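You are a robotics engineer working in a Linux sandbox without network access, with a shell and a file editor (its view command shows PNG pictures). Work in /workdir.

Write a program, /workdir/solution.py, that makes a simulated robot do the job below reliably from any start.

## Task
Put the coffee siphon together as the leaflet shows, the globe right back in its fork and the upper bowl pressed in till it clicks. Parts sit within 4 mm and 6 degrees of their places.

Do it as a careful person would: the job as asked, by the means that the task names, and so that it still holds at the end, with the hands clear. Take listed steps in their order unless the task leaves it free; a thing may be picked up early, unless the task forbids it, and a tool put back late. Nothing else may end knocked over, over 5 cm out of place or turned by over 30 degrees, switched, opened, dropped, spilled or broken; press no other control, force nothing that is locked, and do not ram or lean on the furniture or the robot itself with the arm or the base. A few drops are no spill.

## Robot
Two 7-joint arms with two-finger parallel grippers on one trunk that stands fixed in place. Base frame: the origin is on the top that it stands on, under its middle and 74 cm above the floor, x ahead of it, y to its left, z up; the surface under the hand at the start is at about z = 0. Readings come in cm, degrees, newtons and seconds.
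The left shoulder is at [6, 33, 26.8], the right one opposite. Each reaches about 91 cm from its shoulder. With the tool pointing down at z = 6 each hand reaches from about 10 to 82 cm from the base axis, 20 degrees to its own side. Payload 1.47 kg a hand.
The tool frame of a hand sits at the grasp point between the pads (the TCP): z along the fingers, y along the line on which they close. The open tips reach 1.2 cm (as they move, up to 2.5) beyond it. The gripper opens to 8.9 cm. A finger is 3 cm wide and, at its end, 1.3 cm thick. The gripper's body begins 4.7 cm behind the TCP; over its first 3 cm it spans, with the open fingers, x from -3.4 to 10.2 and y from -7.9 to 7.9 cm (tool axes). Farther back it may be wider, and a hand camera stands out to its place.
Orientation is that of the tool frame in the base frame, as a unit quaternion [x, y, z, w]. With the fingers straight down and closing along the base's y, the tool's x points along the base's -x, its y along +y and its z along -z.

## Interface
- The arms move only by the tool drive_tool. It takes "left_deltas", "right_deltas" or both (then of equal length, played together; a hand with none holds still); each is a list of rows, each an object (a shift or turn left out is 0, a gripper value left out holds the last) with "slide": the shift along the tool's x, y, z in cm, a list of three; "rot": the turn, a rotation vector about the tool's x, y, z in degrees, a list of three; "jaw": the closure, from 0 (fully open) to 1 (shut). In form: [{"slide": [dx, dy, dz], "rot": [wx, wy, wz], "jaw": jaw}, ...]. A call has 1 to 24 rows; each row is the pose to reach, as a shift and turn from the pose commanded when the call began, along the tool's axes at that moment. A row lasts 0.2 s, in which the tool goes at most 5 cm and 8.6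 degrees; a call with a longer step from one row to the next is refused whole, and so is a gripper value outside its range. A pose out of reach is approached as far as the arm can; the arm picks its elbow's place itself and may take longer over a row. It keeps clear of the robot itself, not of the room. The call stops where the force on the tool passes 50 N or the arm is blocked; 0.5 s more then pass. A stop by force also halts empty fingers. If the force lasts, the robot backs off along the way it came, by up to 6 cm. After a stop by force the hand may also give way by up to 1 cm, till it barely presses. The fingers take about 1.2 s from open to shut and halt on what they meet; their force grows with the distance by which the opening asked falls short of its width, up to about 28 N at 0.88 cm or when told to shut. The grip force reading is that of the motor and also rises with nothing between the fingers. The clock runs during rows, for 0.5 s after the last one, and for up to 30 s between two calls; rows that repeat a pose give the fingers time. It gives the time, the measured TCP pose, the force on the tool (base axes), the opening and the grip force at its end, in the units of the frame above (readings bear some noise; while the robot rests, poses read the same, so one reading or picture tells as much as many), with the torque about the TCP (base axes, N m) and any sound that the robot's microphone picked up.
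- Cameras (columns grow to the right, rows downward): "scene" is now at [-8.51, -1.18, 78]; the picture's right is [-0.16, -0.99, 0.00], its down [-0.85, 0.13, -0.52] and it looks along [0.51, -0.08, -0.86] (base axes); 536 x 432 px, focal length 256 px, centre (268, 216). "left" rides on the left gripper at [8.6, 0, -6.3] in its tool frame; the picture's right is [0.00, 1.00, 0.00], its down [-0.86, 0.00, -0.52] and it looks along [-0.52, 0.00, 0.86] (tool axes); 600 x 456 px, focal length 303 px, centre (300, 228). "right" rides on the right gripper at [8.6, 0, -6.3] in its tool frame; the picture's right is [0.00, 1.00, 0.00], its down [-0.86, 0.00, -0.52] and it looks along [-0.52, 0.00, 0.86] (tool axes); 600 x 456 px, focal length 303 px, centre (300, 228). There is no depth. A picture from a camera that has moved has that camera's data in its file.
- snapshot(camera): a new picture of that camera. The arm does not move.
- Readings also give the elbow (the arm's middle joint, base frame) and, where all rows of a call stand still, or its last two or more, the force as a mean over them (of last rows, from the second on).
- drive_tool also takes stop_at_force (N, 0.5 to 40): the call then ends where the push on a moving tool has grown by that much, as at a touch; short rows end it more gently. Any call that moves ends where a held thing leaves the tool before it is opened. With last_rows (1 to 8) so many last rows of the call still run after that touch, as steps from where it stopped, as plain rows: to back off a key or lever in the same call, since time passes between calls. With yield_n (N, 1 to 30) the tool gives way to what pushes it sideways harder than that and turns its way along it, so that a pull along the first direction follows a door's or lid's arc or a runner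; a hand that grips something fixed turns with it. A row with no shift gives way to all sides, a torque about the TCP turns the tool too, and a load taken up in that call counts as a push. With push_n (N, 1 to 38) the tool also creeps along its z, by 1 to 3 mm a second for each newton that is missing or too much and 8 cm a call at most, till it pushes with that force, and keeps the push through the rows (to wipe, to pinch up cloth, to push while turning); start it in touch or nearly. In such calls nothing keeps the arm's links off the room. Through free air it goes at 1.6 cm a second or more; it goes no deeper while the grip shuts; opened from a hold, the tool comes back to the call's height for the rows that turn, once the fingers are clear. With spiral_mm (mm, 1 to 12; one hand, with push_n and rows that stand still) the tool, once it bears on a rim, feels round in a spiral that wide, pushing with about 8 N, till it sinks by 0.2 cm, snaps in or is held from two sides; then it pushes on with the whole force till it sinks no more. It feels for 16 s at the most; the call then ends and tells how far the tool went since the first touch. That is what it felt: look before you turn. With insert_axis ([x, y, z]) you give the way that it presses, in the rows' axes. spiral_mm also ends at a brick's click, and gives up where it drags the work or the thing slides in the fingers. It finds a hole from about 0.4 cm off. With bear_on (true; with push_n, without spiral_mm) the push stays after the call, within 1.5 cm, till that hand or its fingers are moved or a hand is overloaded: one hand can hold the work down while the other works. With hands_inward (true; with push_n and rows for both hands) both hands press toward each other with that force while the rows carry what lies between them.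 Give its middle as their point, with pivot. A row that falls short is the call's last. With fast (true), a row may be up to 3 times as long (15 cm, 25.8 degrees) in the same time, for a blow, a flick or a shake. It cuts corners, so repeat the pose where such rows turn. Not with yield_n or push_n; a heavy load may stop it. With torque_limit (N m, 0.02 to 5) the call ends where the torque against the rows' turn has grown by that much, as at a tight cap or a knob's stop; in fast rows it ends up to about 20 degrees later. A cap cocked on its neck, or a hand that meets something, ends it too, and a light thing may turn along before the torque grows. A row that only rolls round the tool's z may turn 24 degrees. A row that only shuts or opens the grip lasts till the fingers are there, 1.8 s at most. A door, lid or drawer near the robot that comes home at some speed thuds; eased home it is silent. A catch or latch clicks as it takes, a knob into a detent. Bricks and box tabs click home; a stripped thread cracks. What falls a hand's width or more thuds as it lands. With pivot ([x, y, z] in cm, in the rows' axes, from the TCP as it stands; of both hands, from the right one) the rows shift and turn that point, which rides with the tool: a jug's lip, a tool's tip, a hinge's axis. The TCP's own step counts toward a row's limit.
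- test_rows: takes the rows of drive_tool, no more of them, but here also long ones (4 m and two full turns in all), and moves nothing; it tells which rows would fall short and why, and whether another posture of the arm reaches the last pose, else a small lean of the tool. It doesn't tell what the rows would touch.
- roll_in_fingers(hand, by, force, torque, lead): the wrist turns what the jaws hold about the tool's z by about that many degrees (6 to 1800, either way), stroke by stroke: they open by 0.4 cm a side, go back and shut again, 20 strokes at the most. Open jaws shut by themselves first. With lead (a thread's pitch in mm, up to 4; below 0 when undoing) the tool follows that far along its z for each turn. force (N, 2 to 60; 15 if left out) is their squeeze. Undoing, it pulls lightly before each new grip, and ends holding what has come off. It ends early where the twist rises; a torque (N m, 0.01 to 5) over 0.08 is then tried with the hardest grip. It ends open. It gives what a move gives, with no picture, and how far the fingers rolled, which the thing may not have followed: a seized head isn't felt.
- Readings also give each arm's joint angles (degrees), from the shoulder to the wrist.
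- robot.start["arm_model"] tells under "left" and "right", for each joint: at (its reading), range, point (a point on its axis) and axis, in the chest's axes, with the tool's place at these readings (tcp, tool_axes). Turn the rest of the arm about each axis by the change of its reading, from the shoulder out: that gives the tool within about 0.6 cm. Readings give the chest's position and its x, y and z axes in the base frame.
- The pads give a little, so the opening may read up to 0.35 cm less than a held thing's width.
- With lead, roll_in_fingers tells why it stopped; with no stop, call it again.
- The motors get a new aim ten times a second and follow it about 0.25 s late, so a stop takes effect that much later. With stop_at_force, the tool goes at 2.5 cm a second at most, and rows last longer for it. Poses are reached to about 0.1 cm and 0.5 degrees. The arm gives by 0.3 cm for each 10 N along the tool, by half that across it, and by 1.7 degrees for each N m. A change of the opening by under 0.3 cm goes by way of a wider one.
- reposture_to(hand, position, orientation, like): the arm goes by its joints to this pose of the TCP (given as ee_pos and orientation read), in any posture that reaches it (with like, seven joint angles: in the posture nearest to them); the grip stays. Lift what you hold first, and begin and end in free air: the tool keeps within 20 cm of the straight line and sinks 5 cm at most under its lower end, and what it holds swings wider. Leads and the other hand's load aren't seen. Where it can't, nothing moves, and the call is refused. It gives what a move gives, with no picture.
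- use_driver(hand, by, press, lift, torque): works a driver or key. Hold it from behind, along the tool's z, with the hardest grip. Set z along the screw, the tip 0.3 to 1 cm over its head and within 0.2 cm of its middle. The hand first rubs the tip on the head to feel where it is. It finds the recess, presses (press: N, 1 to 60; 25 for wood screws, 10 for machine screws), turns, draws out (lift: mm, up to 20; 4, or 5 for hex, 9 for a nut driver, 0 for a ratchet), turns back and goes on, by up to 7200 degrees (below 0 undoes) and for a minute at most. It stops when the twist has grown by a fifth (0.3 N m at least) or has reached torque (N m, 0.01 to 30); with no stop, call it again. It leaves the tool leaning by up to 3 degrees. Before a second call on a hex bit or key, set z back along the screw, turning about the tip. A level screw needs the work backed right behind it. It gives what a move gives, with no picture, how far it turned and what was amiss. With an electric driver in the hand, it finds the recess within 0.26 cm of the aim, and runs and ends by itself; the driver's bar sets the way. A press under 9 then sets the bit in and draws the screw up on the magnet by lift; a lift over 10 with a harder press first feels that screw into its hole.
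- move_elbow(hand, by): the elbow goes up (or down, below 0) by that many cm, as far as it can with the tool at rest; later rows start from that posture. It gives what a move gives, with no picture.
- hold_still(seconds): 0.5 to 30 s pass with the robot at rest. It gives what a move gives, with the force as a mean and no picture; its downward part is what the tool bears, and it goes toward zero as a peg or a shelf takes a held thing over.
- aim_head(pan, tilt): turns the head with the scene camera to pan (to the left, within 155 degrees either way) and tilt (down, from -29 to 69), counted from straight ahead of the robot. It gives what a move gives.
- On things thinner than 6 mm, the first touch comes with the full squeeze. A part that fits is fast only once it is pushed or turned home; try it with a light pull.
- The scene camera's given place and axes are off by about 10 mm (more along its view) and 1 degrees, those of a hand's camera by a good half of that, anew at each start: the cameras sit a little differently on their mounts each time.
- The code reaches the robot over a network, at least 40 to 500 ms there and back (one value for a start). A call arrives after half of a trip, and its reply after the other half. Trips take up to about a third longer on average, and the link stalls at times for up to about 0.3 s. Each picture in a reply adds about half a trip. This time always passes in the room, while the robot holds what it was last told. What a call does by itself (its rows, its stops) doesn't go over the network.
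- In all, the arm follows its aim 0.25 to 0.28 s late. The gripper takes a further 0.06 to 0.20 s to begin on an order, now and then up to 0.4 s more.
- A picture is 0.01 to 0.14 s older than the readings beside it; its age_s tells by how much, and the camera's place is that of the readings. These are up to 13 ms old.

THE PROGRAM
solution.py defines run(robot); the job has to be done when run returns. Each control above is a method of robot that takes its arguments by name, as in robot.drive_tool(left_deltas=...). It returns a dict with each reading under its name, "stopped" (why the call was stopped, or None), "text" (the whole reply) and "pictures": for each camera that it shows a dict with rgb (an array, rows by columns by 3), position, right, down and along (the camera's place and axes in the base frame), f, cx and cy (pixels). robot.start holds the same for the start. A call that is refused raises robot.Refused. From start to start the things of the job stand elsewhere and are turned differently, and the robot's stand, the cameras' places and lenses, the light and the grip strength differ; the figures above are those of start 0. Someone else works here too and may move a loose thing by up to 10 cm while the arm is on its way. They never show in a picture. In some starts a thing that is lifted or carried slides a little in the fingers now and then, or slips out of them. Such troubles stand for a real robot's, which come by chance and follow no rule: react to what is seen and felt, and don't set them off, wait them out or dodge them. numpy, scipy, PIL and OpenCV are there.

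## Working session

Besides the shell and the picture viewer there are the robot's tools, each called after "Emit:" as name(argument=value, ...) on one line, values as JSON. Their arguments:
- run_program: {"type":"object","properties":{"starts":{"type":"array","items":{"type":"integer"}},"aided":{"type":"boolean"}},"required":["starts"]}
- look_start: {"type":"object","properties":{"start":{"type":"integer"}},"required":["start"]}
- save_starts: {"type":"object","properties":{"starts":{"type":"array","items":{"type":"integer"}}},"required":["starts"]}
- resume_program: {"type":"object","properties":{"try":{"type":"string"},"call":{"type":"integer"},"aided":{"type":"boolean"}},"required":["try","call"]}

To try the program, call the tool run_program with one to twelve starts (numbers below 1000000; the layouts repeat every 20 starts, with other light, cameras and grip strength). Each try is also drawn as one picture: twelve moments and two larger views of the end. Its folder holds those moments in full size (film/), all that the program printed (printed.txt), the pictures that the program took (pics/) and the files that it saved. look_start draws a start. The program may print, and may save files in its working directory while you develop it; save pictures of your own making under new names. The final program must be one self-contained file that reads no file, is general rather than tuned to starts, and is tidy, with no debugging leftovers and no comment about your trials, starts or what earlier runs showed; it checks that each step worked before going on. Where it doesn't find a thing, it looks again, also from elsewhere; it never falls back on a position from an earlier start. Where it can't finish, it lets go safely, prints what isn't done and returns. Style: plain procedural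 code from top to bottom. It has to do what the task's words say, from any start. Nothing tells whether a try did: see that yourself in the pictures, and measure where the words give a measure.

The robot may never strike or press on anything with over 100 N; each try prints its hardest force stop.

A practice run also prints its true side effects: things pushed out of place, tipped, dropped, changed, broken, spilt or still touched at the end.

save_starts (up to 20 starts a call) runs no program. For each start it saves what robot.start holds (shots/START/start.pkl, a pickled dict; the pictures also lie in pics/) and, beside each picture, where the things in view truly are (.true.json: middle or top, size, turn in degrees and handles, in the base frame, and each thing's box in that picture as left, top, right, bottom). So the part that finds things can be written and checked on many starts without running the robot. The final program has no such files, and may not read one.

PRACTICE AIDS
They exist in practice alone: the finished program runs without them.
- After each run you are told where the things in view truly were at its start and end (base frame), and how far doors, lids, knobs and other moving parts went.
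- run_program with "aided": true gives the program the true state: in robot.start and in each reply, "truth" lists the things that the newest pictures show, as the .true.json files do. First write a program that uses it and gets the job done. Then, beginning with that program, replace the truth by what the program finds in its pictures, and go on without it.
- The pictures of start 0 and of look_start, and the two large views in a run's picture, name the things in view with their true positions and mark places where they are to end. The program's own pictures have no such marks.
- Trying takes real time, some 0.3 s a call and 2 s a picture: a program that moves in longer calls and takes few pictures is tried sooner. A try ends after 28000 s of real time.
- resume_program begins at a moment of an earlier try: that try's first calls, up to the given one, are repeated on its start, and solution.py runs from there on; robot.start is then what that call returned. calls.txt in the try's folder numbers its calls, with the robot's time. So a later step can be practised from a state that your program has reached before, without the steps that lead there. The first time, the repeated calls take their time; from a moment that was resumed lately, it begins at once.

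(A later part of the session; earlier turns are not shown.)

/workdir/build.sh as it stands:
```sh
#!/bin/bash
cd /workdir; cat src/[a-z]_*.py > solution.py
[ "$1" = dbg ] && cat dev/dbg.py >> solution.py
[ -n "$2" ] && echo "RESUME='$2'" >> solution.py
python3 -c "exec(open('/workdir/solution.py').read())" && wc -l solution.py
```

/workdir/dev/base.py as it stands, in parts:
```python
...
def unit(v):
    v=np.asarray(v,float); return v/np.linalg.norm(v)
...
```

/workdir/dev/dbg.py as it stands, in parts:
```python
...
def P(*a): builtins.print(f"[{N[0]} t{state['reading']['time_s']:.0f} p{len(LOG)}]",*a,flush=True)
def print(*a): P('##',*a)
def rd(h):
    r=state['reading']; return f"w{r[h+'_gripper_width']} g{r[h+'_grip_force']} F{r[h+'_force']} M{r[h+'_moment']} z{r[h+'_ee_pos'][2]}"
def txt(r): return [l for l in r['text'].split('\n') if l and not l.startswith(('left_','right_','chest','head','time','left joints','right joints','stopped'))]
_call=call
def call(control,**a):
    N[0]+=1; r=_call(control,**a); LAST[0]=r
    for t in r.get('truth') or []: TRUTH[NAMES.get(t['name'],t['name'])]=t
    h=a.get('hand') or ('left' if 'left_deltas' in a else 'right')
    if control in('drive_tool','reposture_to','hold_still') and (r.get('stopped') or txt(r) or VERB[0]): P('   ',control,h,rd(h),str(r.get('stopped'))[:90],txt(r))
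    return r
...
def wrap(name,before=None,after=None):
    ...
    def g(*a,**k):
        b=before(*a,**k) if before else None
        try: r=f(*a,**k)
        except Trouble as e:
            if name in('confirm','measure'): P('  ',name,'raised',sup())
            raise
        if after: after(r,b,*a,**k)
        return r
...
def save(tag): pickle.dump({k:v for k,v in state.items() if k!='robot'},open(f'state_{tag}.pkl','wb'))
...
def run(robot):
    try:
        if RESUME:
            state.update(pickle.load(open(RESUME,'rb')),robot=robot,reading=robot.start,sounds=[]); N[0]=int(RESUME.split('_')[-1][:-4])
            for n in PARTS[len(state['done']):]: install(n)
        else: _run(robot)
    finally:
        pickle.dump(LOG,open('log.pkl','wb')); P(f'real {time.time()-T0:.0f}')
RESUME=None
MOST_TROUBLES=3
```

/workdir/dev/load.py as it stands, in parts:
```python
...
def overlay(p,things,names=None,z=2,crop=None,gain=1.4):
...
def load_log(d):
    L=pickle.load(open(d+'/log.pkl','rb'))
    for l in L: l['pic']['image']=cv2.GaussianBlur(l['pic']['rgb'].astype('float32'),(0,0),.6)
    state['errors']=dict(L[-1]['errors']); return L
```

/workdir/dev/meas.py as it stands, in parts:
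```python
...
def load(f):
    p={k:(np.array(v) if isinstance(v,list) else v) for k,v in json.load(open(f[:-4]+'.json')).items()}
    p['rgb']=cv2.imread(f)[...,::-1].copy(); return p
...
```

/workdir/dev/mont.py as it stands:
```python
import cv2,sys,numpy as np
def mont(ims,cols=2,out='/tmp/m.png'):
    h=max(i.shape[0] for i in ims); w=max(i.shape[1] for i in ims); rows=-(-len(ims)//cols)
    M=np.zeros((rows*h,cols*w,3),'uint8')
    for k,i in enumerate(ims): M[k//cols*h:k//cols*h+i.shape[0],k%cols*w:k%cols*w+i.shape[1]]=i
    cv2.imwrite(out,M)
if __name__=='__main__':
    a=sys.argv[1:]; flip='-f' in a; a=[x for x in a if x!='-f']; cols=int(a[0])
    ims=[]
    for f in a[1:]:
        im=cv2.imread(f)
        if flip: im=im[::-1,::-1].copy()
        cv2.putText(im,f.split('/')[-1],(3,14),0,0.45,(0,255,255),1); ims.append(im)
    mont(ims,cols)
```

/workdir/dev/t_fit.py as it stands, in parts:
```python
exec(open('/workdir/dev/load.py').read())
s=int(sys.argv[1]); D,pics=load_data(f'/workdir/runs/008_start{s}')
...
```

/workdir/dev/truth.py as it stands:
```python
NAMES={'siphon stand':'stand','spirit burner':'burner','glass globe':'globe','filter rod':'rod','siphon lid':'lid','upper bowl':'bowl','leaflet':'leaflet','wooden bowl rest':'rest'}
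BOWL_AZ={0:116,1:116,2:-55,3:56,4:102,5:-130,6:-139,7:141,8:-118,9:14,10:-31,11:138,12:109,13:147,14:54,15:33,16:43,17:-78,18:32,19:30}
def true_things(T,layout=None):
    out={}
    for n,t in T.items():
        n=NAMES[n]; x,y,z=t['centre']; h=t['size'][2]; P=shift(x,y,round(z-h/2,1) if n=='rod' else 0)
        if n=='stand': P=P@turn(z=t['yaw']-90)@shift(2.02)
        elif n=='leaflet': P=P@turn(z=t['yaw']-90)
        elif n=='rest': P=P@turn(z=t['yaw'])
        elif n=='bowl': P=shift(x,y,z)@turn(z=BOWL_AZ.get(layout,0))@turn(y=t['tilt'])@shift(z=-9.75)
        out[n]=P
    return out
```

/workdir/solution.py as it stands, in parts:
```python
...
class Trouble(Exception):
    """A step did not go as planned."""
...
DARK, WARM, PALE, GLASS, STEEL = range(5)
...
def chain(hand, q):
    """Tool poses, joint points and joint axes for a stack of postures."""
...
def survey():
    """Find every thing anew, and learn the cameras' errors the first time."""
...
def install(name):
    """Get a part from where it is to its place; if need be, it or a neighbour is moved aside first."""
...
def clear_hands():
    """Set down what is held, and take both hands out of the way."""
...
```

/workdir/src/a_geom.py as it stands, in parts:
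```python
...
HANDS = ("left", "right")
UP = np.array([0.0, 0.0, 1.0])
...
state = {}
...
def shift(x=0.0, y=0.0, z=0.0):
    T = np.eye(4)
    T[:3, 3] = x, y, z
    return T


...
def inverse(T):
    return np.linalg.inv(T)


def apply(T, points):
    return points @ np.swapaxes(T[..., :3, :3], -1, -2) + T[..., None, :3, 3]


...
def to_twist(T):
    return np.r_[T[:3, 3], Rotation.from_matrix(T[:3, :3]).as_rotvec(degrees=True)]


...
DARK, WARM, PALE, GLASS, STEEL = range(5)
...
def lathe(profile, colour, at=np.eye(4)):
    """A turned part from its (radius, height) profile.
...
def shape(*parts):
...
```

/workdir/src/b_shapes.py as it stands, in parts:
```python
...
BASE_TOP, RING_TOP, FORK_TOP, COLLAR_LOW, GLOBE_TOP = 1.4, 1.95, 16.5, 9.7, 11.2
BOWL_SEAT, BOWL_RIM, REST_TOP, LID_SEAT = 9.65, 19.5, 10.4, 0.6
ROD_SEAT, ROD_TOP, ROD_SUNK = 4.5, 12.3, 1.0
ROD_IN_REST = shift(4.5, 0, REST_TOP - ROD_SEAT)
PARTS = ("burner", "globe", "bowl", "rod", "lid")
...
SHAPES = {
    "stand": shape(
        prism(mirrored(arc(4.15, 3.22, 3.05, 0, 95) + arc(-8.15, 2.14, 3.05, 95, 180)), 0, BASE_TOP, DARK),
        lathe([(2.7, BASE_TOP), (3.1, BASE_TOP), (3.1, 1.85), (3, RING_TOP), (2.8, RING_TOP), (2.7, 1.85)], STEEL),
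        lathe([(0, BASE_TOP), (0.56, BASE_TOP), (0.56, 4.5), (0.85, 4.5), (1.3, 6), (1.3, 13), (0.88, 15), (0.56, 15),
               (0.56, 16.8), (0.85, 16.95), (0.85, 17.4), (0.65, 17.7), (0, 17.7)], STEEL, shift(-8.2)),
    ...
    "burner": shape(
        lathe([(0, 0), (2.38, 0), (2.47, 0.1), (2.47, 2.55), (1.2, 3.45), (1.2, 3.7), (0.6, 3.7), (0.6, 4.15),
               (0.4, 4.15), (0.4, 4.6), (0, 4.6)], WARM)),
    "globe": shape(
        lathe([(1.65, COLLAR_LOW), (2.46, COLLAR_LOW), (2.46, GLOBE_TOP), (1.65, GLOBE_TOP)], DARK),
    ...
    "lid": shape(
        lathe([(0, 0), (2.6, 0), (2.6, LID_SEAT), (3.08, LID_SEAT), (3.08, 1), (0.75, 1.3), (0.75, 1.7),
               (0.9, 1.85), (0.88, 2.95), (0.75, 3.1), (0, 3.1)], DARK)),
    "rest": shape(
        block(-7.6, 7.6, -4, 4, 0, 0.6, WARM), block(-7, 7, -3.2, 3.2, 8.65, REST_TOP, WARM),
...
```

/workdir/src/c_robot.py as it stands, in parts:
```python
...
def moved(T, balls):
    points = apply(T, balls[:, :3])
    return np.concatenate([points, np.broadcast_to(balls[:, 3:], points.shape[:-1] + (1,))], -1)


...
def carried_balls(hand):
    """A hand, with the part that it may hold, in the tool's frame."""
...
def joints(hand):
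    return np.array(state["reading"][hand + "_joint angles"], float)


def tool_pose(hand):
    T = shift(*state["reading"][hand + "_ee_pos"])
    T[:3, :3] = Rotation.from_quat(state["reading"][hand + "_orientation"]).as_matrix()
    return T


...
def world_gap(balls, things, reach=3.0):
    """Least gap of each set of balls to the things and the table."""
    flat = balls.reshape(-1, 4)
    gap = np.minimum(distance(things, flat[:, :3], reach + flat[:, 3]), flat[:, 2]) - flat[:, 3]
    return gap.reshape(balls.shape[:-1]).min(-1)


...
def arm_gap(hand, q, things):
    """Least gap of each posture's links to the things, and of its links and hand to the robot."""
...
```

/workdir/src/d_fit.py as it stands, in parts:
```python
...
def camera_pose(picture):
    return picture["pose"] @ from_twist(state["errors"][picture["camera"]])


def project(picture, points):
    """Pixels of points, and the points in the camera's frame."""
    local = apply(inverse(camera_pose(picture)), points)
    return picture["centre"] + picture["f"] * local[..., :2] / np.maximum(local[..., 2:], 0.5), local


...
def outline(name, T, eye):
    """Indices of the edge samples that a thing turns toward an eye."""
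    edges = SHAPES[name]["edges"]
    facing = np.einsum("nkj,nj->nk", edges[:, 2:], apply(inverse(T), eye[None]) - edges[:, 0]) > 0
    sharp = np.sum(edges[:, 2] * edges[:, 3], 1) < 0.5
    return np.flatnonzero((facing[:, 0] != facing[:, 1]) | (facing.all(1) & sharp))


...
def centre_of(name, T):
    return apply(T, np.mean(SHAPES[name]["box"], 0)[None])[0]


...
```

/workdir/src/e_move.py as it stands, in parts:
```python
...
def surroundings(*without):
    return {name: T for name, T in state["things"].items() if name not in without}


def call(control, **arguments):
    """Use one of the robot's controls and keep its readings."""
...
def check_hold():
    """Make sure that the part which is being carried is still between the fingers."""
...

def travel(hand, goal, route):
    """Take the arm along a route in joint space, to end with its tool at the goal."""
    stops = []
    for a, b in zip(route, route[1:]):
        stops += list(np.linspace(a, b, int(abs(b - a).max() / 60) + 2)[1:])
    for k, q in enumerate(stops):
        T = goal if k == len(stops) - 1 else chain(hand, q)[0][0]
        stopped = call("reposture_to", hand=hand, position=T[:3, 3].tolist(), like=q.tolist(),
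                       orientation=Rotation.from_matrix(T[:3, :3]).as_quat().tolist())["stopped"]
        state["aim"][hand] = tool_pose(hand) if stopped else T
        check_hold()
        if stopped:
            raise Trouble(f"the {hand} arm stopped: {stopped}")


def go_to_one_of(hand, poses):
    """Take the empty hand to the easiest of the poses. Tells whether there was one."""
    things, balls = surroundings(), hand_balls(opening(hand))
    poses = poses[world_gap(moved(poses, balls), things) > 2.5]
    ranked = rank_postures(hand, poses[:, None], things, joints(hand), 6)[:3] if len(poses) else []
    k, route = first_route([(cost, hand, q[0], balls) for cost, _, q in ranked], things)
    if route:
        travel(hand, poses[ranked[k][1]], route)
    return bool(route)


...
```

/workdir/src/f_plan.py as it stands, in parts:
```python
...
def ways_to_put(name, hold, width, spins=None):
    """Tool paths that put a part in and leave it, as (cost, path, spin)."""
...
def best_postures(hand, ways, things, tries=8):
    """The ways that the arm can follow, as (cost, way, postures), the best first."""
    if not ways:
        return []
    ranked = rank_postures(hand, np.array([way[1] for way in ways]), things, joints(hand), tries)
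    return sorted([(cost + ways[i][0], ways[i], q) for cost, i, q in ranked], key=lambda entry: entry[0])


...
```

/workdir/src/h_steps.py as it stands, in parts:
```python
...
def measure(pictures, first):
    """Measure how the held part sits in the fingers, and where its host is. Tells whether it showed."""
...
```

```bash
cd /workdir && python3 - <<'EOF'
p='dev/load.py'; s=open(p).read()
s=s.replace("    for l in L: l['pic']['image']=cv2.GaussianBlur(l['pic']['rgb'].astype('float32'),(0,0),.6)","    for l in L: l['pic']['rgb']=cv2.imdecode(l['pic']['rgb'],1); l['pic']['image']=cv2.GaussianBlur(l['pic']['rgb'].astype('float32'),(0,0),.6)")
s+='''
def load_state(f): state.clear(); state.update(pickle.load(open(f,'rb'))); state.setdefault('sounds',[])
def at(l): state.update(things=dict(l['things']),held=l['held'],errors=dict(l['errors']),done=list(l['done']),reading=l['reading']); state['aim']={h:tool_pose(h) for h in HANDS}
'''
open(p,'w').write(s)
p='dev/dbg.py'; s=open(p).read()
s=s.replace("    N[0]+=1; r=_call(control,**a); LAST[0]=r\n","""    try: r=_call(control,**a)
    except Refused as e:
        h=a.get('hand'); P('REFUSED',control,h,h and joints(h),h and np.array(a['like']),str(e)[:150]); raise
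    finally: pass
    N[0]+=1; LAST[0]=r
""")
s=s.replace("except Refused as e:\n        h=a.get","except Trouble as e:\n        h=a.get")
s=s.replace("def print(*a): P('##',*a)","def print(*a):\n    P('##',*a)\n    if 'Trouble' in a[0]: save(f't{N[0]}')")
open(p,'w').write(s)
EOF
cat > /tmp/a.py <<'EOF'
exec(open('/workdir/dev/load.py').read())
load_state('runs/018_start43/state_47.pkl'); L=load_log('runs/018_start43'); at(L[-1])
pics=[l['pic'] for l in L[-3:]]
h0=state['held'][2]
print(measure(pics,True), to_twist(inverse(h0)@state['held'][2]))
for hold in (h0,state['held'][2]):
    w=ways_to_put('burner',hold,4.88); print([(round(c,1),s) for c,p,s in w])
    print([(round(c,1),w_[2]) for c,w_,q in best_postures('right',w,surroundings('burner'))][:10])
T=tool_pose('right'); print(world_gap(moved(T[None],carried_balls('right')),surroundings('burner')), arm_gap('right',joints('right')[None],surroundings('burner')),joints('right'))
ims=[overlay(p,state['things'],['burner'],z=4,crop=(centre_of('burner',state['things']['burner']),220)) for p in pics]
cv2.imwrite('/tmp/o.png',np.hstack(ims))
EOF
python3 /tmp/a.py
```

```text
True [ 0.09 -0.04 -0.1   0.11 -4.86 -0.11]
[(np.float64(1.6), np.float64(0.0)), (np.float64(2.0), np.float64(90.0)), (np.float64(2.3), np.float64(97.5)), (np.float64(2.0), np.float64(270.0))]
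[(np.float64(3.9), np.float64(0.0)), (np.float64(3.9), np.float64(0.0)), (np.float64(4.0), np.float64(0.0)), (np.float64(4.2), np.float64(0.0)), (np.float64(4.3), np.float64(0.0)), (np.float64(4.8), np.float64(270.0)), (np.float64(4.8), np.float64(270.0)), (np.float64(4.9), np.float64(270.0)), (np.float64(5.2), np.float64(270.0)), (np.float64(5.7), np.float64(270.0))]
[]
[]
[0.66] [2.76] [ 23.2  33.2   4.6 105.3  -8.5  90.4  -3.9]
```

View /tmp/o.png

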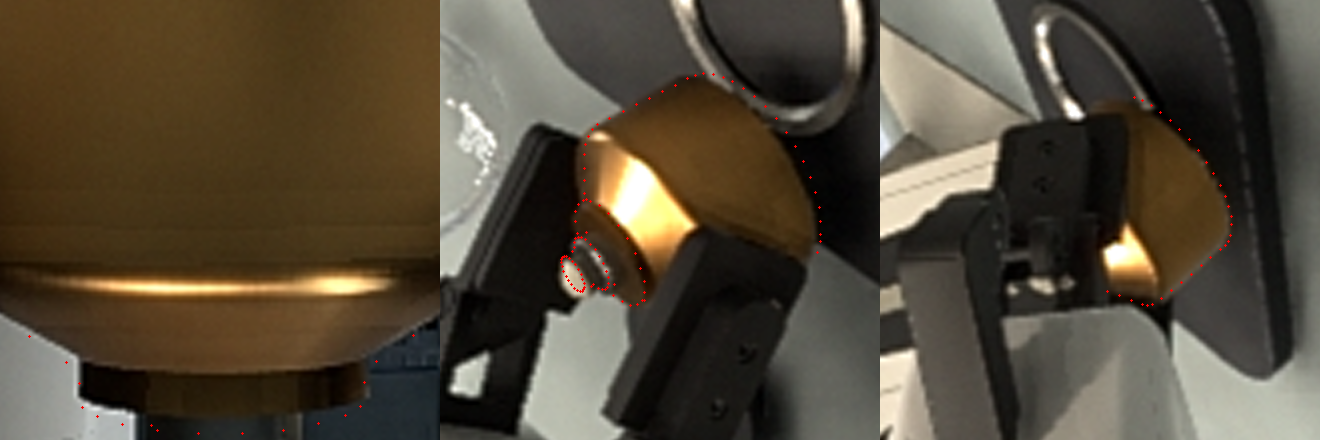

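```bash
cd /workdir && cat > /tmp/a.py <<'EOF'
exec(open('/workdir/dev/load.py').read())
load_state('runs/018_start43/state_47.pkl'); L=load_log('runs/018_start43')
ims=[]
for k in (9,10,11):
    l=L[k]; at(l); p=l['pic']; th=dict(L[min(k+1,10)]['things']) if k<11 else l['things']
    print(l['truth']['burner'])
    im=overlay(p,th,['burner'],z=3,crop=(centre_of('burner',th['burner']),330),gain=1.8); ims.append(im)
cv2.imwrite('/tmp/o.png',np.hstack(ims[1:]))
EOF
python3 /tmp/a.py; cat dev/t_dims.py | head -60
```

```text
{'name': 'spirit burner', 'centre': [37.9, -3.2, 2.3], 'size': [5.0, 5.0, 4.6], 'yaw': -56.0, 'tilt': 0, 'foot_top_z': [0.0, 4.6]}
{'name': 'spirit burner', 'centre': [37.9, -3.2, 2.3], 'size': [5.0, 5.0, 4.6], 'yaw': -56.0, 'tilt': 0, 'foot_top_z': [0.0, 4.6]}
{'name': 'spirit burner', 'centre': [38.1, -19.9, 4.9], 'size': [5.0, 5.0, 4.6], 'yaw': 25.0, 'tilt': 7, 'foot_top_z': [2.3, 7.5]}
exec(open('/workdir/dev/load.py').read())
import re
# every number marked ~ is free
SRC=open('/workdir/dev/dims_src.txt').read()
nums=[float(x) for x in re.findall(r'~(-?[\d.]+)',SRC)]
def text(v,nd=None):
    it=iter(v); return re.sub(r'~(-?[\d.]+)',lambda m:(('~%.2f'%next(it)) if nd else '(%r)'%float(next(it))),SRC)
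_spread=spread; _df=distance_field; REC=[]; mode=['rec',0]
def spread(length,gap=0.35):
    if mode[0]=='rec': r=_spread(length,gap); REC.append(r); return r
    mode[1]+=1; return REC[mode[1]-1]
def build(v,rec):
    global distance_field
    if rec: REC.clear(); mode[0]='rec'; distance_field=_df
    else: mode[0]='play'; mode[1]=0; distance_field=lambda o:None
    g=dict(globals()); exec(text(v),g); return g['SHAPES']
sets=[]
for s in (2,13,16):
    D,pics=load_data(f'/workdir/runs/008_start{s}'); th,err=pickle.load(open(f'/tmp/fit{s}.pkl','rb'))
    sets.append(dict(pics=pics,th=th,err=err,tr=true_things(D['truth'],s),D=D))
v0=np.array(nums); v=v0.copy(); nv=len(v); cams=['scene','left','right']; names=list(sets[0]['th']); names.sort()
for it,reach in enumerate([4,3,2,2]):
    SHAPES=build(v,True); dP={n:[] for n in names}
    for k in range(nv):
        w=v.copy(); w[k]+=1e-5; Sh=build(w,False)
        for n in names:
            dP[n].append((Sh[n]['edges'][:,0]-SHAPES[n]['edges'][:,0])/1e-5 if Sh[n]['edges'].shape==SHAPES[n]['edges'].shape else 0*SHAPES[n]['edges'][:,0])
    dP={n:np.stack(dP[n],-1) for n in names}
    per=18+6*len(names)+6; N=nv+per*len(sets); Js=[];rs=[];ws=[]; prior=np.zeros(N); x0=np.zeros(N); prior[:nv]=1/0.25**2; x0[:nv]=v-v0
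    for si,S in enumerate(sets):
        state['errors']=S['err']; o=nv+per*si
        for ci,c in enumerate(cams): prior[o+6*ci:o+6*ci+6]=1; x0[o+6*ci:o+6*ci+6]=S['err'][c]
        prior[o+per-6:o+per]=1e10 if it<3 else 1
        for ni,n in enumerate(names):
            k=o+18+6*ni; F,sl=on_table(n,S['th'][n]); sl=np.array(sl,float)
            if n not in('bowl','stand'): sl[:2]=0.01; x0[k:k+2]=to_twist(inverse(S['tr'][n])@S['th'][n])[:2]
            prior[k:k+6]=1/sl**2
            for p in S['pics'][1:]:
                idx=contour(p,n,S['th'])
                if not len(idx): continue
                off,cl,sh,pull,pts,loc=find_edges(p,n,S['th'][n],idx,reach)
                gw=pull@camera_pose(p)[:3,:3].T; g=gw@F[:3,:3]; J=np.zeros((len(idx),N),'f4')
                J[:,:nv]=np.einsum('ni,nik->nk',gw@S['th'][n][:3,:3],dP[n][idx])
                J[:,k:k+6]=np.c_[g,np.radians(np.cross(apply(inverse(F),pts),g))]
                ci=cams.index(p['camera']); J[:,o+6*ci:o+6*ci+6]=-np.c_[pull,np.radians(np.cross(loc,pull))]
                u=loc[:,:2]/loc[:,2:]; rad=np.sum(pull[:,:2]*u,1)*loc[:,2]
                J[:,o+per-6+2*ci]=rad; J[:,o+per-5+2*ci]=rad*np.sum(u*u,1)
                Js.append(J);rs.append(off);ws.append(cl*sh)
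    J=np.concatenate(Js);r=np.concatenate(rs);w=np.concatenate(ws); st=np.zeros(N)
    for sc in np.geomspace(reach/2,0.7,4):
        W=J.T*(w/(1+((r-J@st)/sc)**2)**2/(2*sc)**2).astype('f4'); st=np.linalg.solve((W@J).astype(float)+np.diag(prior),W@r-prior*x0)
    print(it,np.average(np.minimum(abs(r-J@st),1),weights=w),[st[nv+per*(i+1)-4:nv+per*(i+1)]*100 for i in range(3)])
    del J,W,Js
    if it==3: break
    v+=st[:nv]
    for si,S in enumerate(sets):
        o=nv+per*si
        for ci,c in enumerate(cams): S['err'][c]=S['err'][c]+st[o+6*ci:o+6*ci+6]
        for ni,n in enumerate(names):
            F=on_table(n,S['th'][n])[0]; S['th'][n]=F@from_twist(st[o+18+6*ni:o+24+6*ni])@inverse(F)@S['th'][n]
```

View /tmp/o.png

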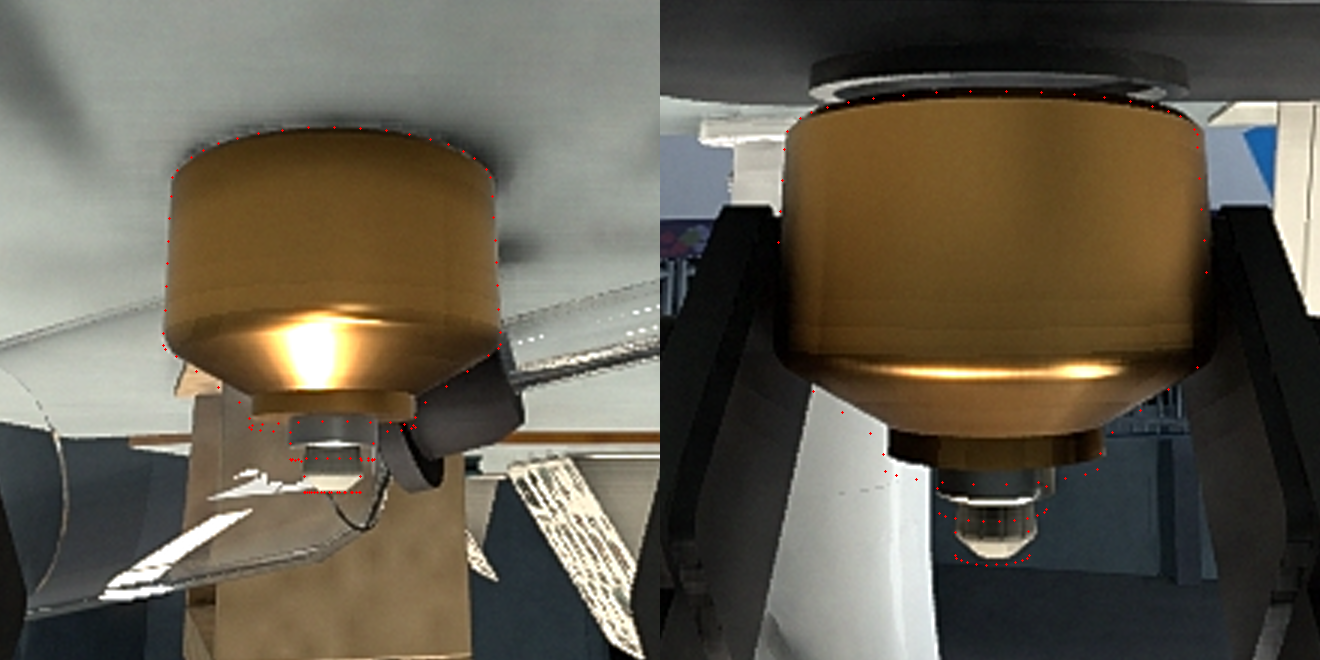

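```bash
cd /workdir && cat > dev/rect.py <<'EOF'
exec(open('/workdir/dev/load.py').read())
def rect(p,n,T,R,z0,z1,s=80,gain=1.8):
    eye=apply(inverse(T),camera_pose(p)[None,:3,3])[0]; u=unit([-eye[1],eye[0],0])
    r,z=np.meshgrid(np.arange(-R,R,1/s),np.arange(z1,z0,-1/s)); pts=apply(T,(r[...,None]*u+z[...,None]*UP).reshape(-1,3))
    px=project(p,pts)[0].reshape(r.shape+(2,)).astype('f4'); im=cv2.remap(np.clip(p['rgb'][...,::-1]*gain,0,255).astype('u1'),px,None,cv2.INTER_CUBIC)
    for zz in np.arange(np.ceil(z0*2)/2,z1,.5):
        y=int((z1-zz)*s); im[y:y+1,::4]=(0,255,0); cv2.putText(im,f'{zz:.1f}',(0,y),0,.4,(0,255,255))
    for rr in np.arange(-int(R),R,1): x=int((rr+R)*s); im[::4,x:x+1]=(0,255,0)
    e=SHAPES[n]['edges'][outline(n,T,camera_pose(p)[:3,3]),0]; d=e-eye; nrm=unit(eye*[1,1,0]); t=-(eye@nrm)/(d@nrm); q=eye+t[:,None]*d
    for a,b in zip(q@u,q[:,2]): cv2.circle(im,(int((a+R)*s),int((z1-b)*s)),1,(0,0,255),-1)
    cv2.putText(im,f'el {np.degrees(np.arctan2(eye[2]-(z0+z1)/2,np.hypot(*eye[:2]))):.0f} d{np.linalg.norm(eye):.0f}',(60,15),0,.5,(255,255,0))
    return im
EOF
cat > /tmp/a.py <<'EOF'
exec(open('/workdir/dev/rect.py').read())
ims=[]
for d,k in (('018_start43',10),('018_start40',10),('018_start44',10)):
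    load_state(glob.glob(f'runs/{d}/state_4?.pkl')[0]); L=load_log('runs/'+d); l=L[k]; at(l)
    T=l['things']['burner']; ims.append(rect(l['pic'],'burner',T,3,-.5,5.2))
cv2.imwrite('/tmp/o.png',np.hstack(ims))
EOF
python3 /tmp/a.py
```

```text
(no output)
```

View /tmp/o.png

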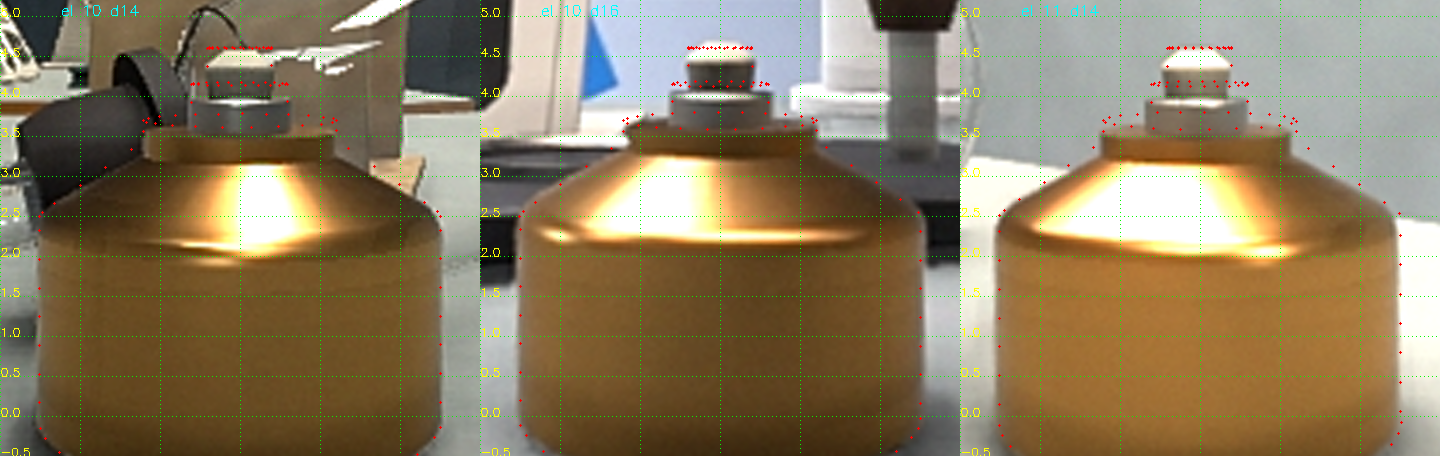

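```bash
cd /workdir && python3 - <<'EOF'
p='src/b_shapes.py'; s=open(p).read()
a=s.index("        lathe([(0, 0), (2.38, 0)"); b=s.index('    "globe": shape(')
s=s[:a]+'''        lathe([(0, 0), (2.3, 0), (2.48, 0.18), (2.48, 2.4), (2.32, 2.62), (1.15, 3.23), (1.15, 3.6), (0.62, 3.6),
               (0.62, 4), (0.4, 4), (0.4, 4.4), (0.22, 4.6), (0, 4.6)], WARM)),
'''+s[b:]
open(p,'w').write(s)
EOF
cat > /tmp/a.py <<'EOF'
exec(open('/workdir/dev/rect.py').read())
load_state('runs/018_start41/state_44.pkl'); L=load_log('runs/018_start41')
for k,l in enumerate(L):
    if k>58: print(k,l['pic']['camera'],l['held'] and l['held'][1],l['truth']['lid'])
ims=[]
for k in (62,63,65,67):
    l=L[k]; at(l); T=L[{62:64,63:64,65:65,67:67}[k]]['things']['lid']
    if k==67: T=shift(*l['truth']['lid']['centre'])@shift(z=-1.55)
    ims.append(rect(l['pic'],'lid',T,3.6,-1,4,s=90))
cv2.imwrite('/tmp/o.png',np.vstack([np.hstack(ims[:2]),np.hstack(ims[2:])]))
EOF
python3 /tmp/a.py
```

```text
59 right None {'name': 'siphon lid', 'centre': [60.0, -12.9, 1.6], 'size': [6.2, 6.2, 3.1], 'yaw': -176.0, 'tilt': 0, 'foot_top_z': [0.0, 3.1]}
60 right None {'name': 'siphon lid', 'centre': [60.0, -12.9, 1.6], 'size': [6.2, 6.2, 3.1], 'yaw': -176.0, 'tilt': 0, 'foot_top_z': [0.0, 3.1]}
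61 right lid {'name': 'siphon lid', 'centre': [40.4, -22.4, 32.0], 'size': [6.2, 6.2, 3.1], 'yaw': -141.0, 'tilt': 0, 'foot_top_z': [30.4, 33.6]}
62 left lid {'name': 'siphon lid', 'centre': [40.4, -22.4, 32.0], 'size': [6.2, 6.2, 3.1], 'yaw': -142.0, 'tilt': 0, 'foot_top_z': [30.4, 33.6]}
63 left lid {'name': 'siphon lid', 'centre': [40.4, -22.4, 32.0], 'size': [6.2, 6.2, 3.1], 'yaw': -142.0, 'tilt': 0, 'foot_top_z': [30.4, 33.5]}
64 right lid {'name': 'siphon lid', 'centre': [40.4, -22.3, 30.2], 'size': [6.2, 6.2, 3.1], 'yaw': -142.0, 'tilt': 1, 'foot_top_z': [28.6, 31.7]}
65 left lid {'name': 'siphon lid', 'centre': [40.4, -22.3, 30.2], 'size': [6.2, 6.2, 3.1], 'yaw': -142.0, 'tilt': 1, 'foot_top_z': [28.6, 31.7]}
66 right None {'name': 'siphon lid', 'centre': [40.3, -22.3, 29.0], 'size': [6.2, 6.2, 3.1], 'yaw': -142.0, 'tilt': 0, 'foot_top_z': [27.4, 30.5]}
67 left None {'name': 'siphon lid', 'centre': [40.3, -22.3, 29.0], 'size': [6.2, 6.2, 3.1], 'yaw': -142.0, 'tilt': 0, 'foot_top_z': [27.4, 30.5]}
```

View /tmp/o.png

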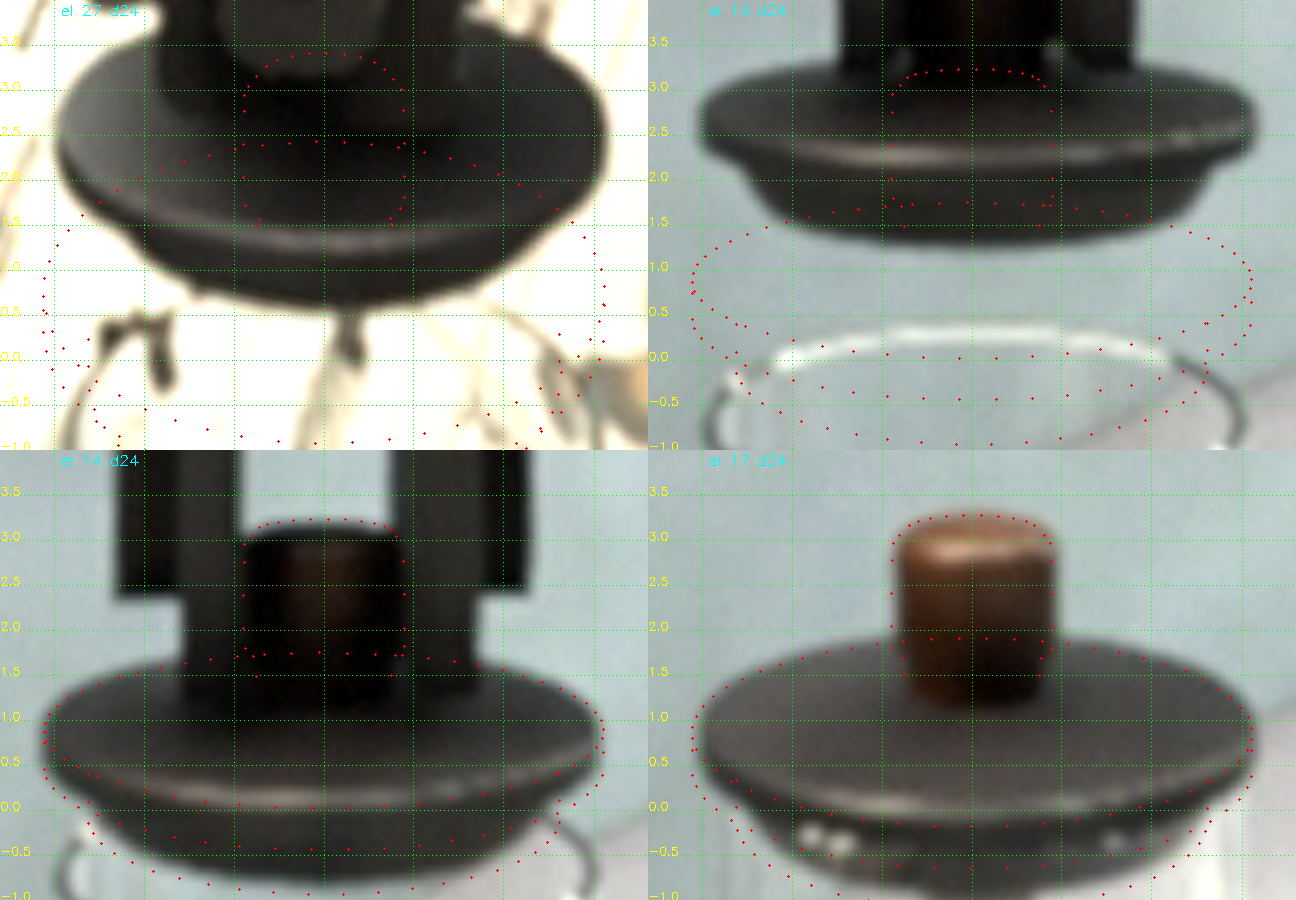

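```bash
cd /workdir && python3 - <<'EOF'
p='src/b_shapes.py'; s=open(p).read()
a=s.index("        lathe([(0, 0), (2.6, 0)"); b=s.index('    "rest": shape(')
s=s[:a]+'''        lathe([(0, 0), (2.3, 0), (2.58, LID_SEAT), (3.05, LID_SEAT), (3.07, 0.95), (2.9, 1.08), (0.72, 1.3),
               (0.88, 1.85), (0.88, 2.95), (0.75, 3.1), (0, 3.1)], DARK)),
'''+s[b:]
s=s.replace("9.65, 19.5, 10.4, 0.6\n","9.65, 19.5, 10.4, 0.65\n")
open(p,'w').write(s)
p='src/e_move.py'; s=open(p).read()
a=s.index("def travel"); b=s.index("def go_to_one_of")
s=s[:a]+'''def reposture(hand, start, end, goal):
    """Take the arm from one posture to another, in halves if the robot refuses the whole way."""
    try:
        stopped = call("reposture_to", hand=hand, position=goal[:3, 3].tolist(), like=end.tolist(),
                       orientation=Rotation.from_matrix(goal[:3, :3]).as_quat().tolist())["stopped"]
    except Trouble:
        if abs(end - start).max() < 6:
            raise
        middle = (start + end) / 2
        reposture(hand, start, middle, chain(hand, middle)[0][0])
        return reposture(hand, middle, end, goal)
    state["aim"][hand] = tool_pose(hand) if stopped else goal
    check_hold()
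    if stopped:
        raise Trouble(f"the {hand} arm stopped: {stopped}")


def travel(hand, goal, route):
    """Take the arm along a route in joint space, to end with its tool at the goal."""
    stops = [route[0]]
    for a, b in zip(route, route[1:]):
        stops += list(np.linspace(a, b, int(abs(b - a).max() / 60) + 2)[1:])
    for start, end in zip(stops, stops[1:]):
        reposture(hand, start, end, goal if end is stops[-1] else chain(hand, end)[0][0])


'''+s[b:]
open(p,'w').write(s)
p='dev/dbg.py'; s=open(p).read()
s=s.replace("h=a.get('hand'); P('REFUSED',control,h,h and joints(h),h and np.array(a['like']),str(e)[:150]); raise","""h=a.get('hand')
        if h:
            q=np.linspace(joints(h),a['like'],15); T=chain(h,q)[0][:,:3,3]; u=unit(T[-1]-T[0])
            P('REFUSED',h,joints(h).round(),np.round(a['like']),f'sink {min(T[0,2],T[-1,2])-T[:,2].min():.1f} dev {np.linalg.norm(np.cross(T-T[0],u),axis=1).max():.1f} self {arm_gap(h,q,{}).min():.1f}',T[0],T[-1],str(e)[25:120])
        raise""")
s=s.replace("            for n in PARTS[len(state['done']):]: install(n)\n","""            while state['troubles']<MOST_TROUBLES:
                try:
                    if state['troubles']>T_0[0] or '_t' in RESUME.split('/')[-1] : clear_hands(); survey()
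                    for n in PARTS[len(state['done']):]: install(n); (n==UNTIL) and 1/0
                    break
                except Trouble as e: print(f'Trouble: {e}'); state['troubles']+=1
                except ZeroDivisionError: break
""")
s=s.replace("N[0]=int(RESUME.split('_')[-1][:-4])","N[0]=int(RESUME.split('_')[-1][:-4].lstrip('t')); state['troubles']=0; T_0=[0]")
s=s.replace("RESUME=None\n","RESUME=None;UNTIL=None\n")
s=s.replace("MOST_TROUBLES=3","MOST_TROUBLES=5")
open(p,'w').write(s)
p='build.sh'; s=open(p).read()
s=s.replace('''python3 -c''','''[ -n "$3" ] && echo "UNTIL='$3'" >> solution.py
python3 -c''')
open(p,'w').write(s)
EOF
./build.sh dbg /workdir/runs/018_start44/state_145.pkl bowl
```

```text
1739 solution.py
```

Emit:
resume_program(try="018_start44", call=145, aided=true)

```text
start 44: the program ran to its end; ended at 417 s after 85 calls; force stops 0; side effects: none; picture: runs/019_start44/film.png
truly, at the start (base frame, cm): siphon stand middle [34.7, -14.9, 8.9], turned 115.0 degrees; spirit burner middle [64.6, -27.0, 2.3], turned -76.0 degrees; glass globe middle [56.1, -16.7, 5.6], turned -74.0 degrees; filter rod middle [26.4, 7.0, 12.1], turned 111.0 degrees; siphon lid middle [50.2, -5.5, 1.6], turned -142.0 degrees; upper bowl middle [22.8, -5.8, 2.5], turned -168.0 degrees; leaflet middle [46.0, -56.8, 13.3], turned 124.0 degrees; wooden bowl rest middle [28.0, 2.8, 5.2], turned 111.0 degrees
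truly, at the end (base frame, cm): siphon stand middle [34.7, -14.9, 8.9], turned 115.0 degrees; spirit burner middle [36.5, -14.1, 3.7], turned -52.0 degrees; glass globe middle [36.4, -14.0, 12.5], turned -64.0 degrees; filter rod middle [26.4, 7.0, 12.1], turned 111.0 degrees; siphon lid middle [50.2, -5.5, 1.6], turned -142.0 degrees; upper bowl middle [36.4, -14.0, 18.4], turned -93.0 degrees; leaflet middle [46.0, -56.8, 13.3], turned 124.0 degrees
[145 t261 p0] INSTALL bowl real 244
[145 t261 p0]  take bowl right cost 9.5 tilt -90 w 5.7
[152 t280 p1]   confirm bowl:0.68/125 rod:0.00/0 [-0.04  0.11  0.  ] err[ 0.1  -0.06  0.04] tilt 78.3/79
[155 t284 p2]   confirm bowl:0.73/130 rod:0.00/0 [ 0.   -0.04  0.03] err[ 0.1  -0.1   0.08] tilt 78.3/79
[158 t293 p2]   lifted w3.02 g19.6 F[-0.3, -1.4, -0.5] M[-0.05, 0.01, -0.01] z11.73
[160 t296 p2] REFUSED right [  15.   -6.   14.  129. -110.  -24.   99.] [ 21.   3.  -2. 126. -61.  10.  88.] sink 0.0 dev 4.4 self 16.6 [40.28  4.28 27.76] [ 60.89 -10.85  25.6 ]  it found no way there; nothing moved
[163 t301 p2]   brought 0.0 [ 52.21 -21.71   0.56] w3.02 g20.1 F[0.5, 0.2, 0.5] M[0.01, -0.01, -0.01] z12.6
[165 t307 p2]     drive_tool right w3.02 g20.2 F[-0.2, 0.2, -0.5] M[0.0, 0.04, 0.02] z3.76 stopped in row 5 (right hand): the force on the tool changed by as much as was asked; the  []
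[169 t317 p2]  aside ('bowl', 'bowl', inf) True
[169 t317 p2]  take bowl right cost 2.7 tilt -75 w 8.4
[174 t329 p3]   confirm bowl:0.62/137 [-0.34 -0.25 -0.01] err[0.13 0.03 0.09] tilt 79.5/79
[177 t333 p4]   confirm bowl:0.59/121 [ 0.02 -0.05  0.  ] err[ 0.15 -0.01  0.09] tilt 79.1/79
[180 t342 p4]   lifted w5.9 g19.7 F[-0.7, -0.7, -0.9] M[-0.03, 0.0, 0.02] z12.29
[184 t351 p4]   brought 0.0 120 w5.9 g19.6 F[0.2, -0.1, -1.0] M[0.01, -0.02, -0.01] z36.83
[200 t375 p7]   measure True 3 bowl:0.68/317 globe:0.62/259 slid [ 0.14  0.01  0.01 -0.34] host [-0.13  0.17  0.08] err[ 0.05 -0.08 -0.05] tilt 0.5/0
[209 t386 p9]   measure True 2 bowl:0.68/206 globe:0.65/113 slid [-0.02 -0.01  0.04  0.25] host [-0.   -0.15  0.04] err[ 0.02 -0.06 -0.03] tilt 0.1/0
[214 t394 p9]     drive_tool right w5.9 g20.0 F[1.1, 0.7, -1.8] M[0.12, -0.08, -0.02] z24.1 stopped in row 15 (right hand): the force on the tool changed by as much as was asked; the ['heard: snap']
[216 t398 p9]     drive_tool right w5.9 g19.5 F[2.2, 1.2, 0.0] M[0.09, -0.17, -0.06] z24.11 None []
[217 t398 p9]     drive_tool right w5.9 g19.0 F[2.0, -0.2, 5.9] M[0.0, -0.01, -0.01] z24.09 None []
[218 t399 p9]     drive_tool right w5.9 g19.8 F[2.3, 0.5, -2.6] M[0.06, -0.2, 0.0] z24.14 None []
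[218 t399 p9]   insert True w5.9 g19.8 F[2.3, 0.5, -2.6] M[0.06, -0.2, 0.0] z24.14 off [-0.12 -0.05  0.1  -0.17  0.18]
[224 t407 p11]   in_place bowl True 2 bowl:0.66/226 [ 0.28 -0.11  0.03] 0.7 err[ 0.26 -0.19 -0.09] tilt 0.7/0
[229 t417 p11] real 449
```

```bash
cd /workdir && cat > /tmp/a.py <<'EOF'
exec(open('/workdir/dev/load.py').read())
for d in ('018_start41','018_start40'):
    L=pickle.load(open(f'runs/{d}/log.pkl','rb')); l=L[-1]
    for n in ('stand',)+PARTS:
        t=l['truth'][n]; T=l['things'][n]; print(n,t['centre'],t['size'],t['foot_top_z'],T[:3,3],centre_of(n,T))
EOF
python3 /tmp/a.py
```

```text
stand [38.5, -21.5, 8.9] [12.6, 18.4, 17.7] [0.0, 17.7] [ 40.34 -22.35   0.04] [ 38.53 -21.49   8.89]
burner [40.3, -22.3, 3.7] [5.0, 5.0, 4.6] [1.4, 6.0] [ 40.33 -22.49   1.43] [ 40.33 -22.49   3.73]
globe [40.4, -22.3, 12.5] [8.0, 8.0, 11.2] [6.9, 18.1] [ 40.41 -22.25   6.94] [ 40.41 -22.25  12.55]
bowl [40.4, -22.3, 18.4] [6.0, 6.0, 19.5] [8.6, 28.1] [ 40.28 -22.29   8.48] [ 40.35 -22.34  18.23]
rod [40.4, -22.4, 20.6] [2.1, 2.1, 12.3] [14.4, 26.7] [ 40.4  -22.41  14.68] [ 40.42 -22.42  20.83]
lid [40.3, -22.3, 29.0] [6.2, 6.2, 3.1] [27.4, 30.5] [ 40.37 -22.38  27.5 ] [ 40.38 -22.39  29.05]
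stand [36.4, -17.7, 8.9] [12.6, 18.4, 17.7] [0.0, 17.7] [ 37.9  -18.96   0.11] [ 36.3  -17.76   8.96]
burner [38.0, -18.8, 3.7] [5.0, 5.0, 4.6] [1.4, 6.0] [ 37.95 -18.89   1.51] [ 37.95 -18.89   3.81]
globe [37.9, -18.8, 12.5] [8.0, 8.0, 11.2] [6.9, 18.1] [ 38.   -18.9    6.93] [ 38.   -18.9   12.54]
bowl [37.9, -18.8, 18.4] [6.0, 6.0, 19.5] [8.6, 28.1] [ 37.85 -18.71   8.53] [ 37.87 -18.77  18.28]
rod [37.9, -18.8, 20.6] [2.1, 2.1, 12.3] [14.4, 26.7] [ 37.71 -18.72  14.73] [ 37.72 -18.75  20.88]
lid [49.7, -1.9, 1.6] [6.2, 6.2, 3.1] [0.0, 3.1] [46.14  5.33 -0.  ] [46.14  5.33  1.55]
```

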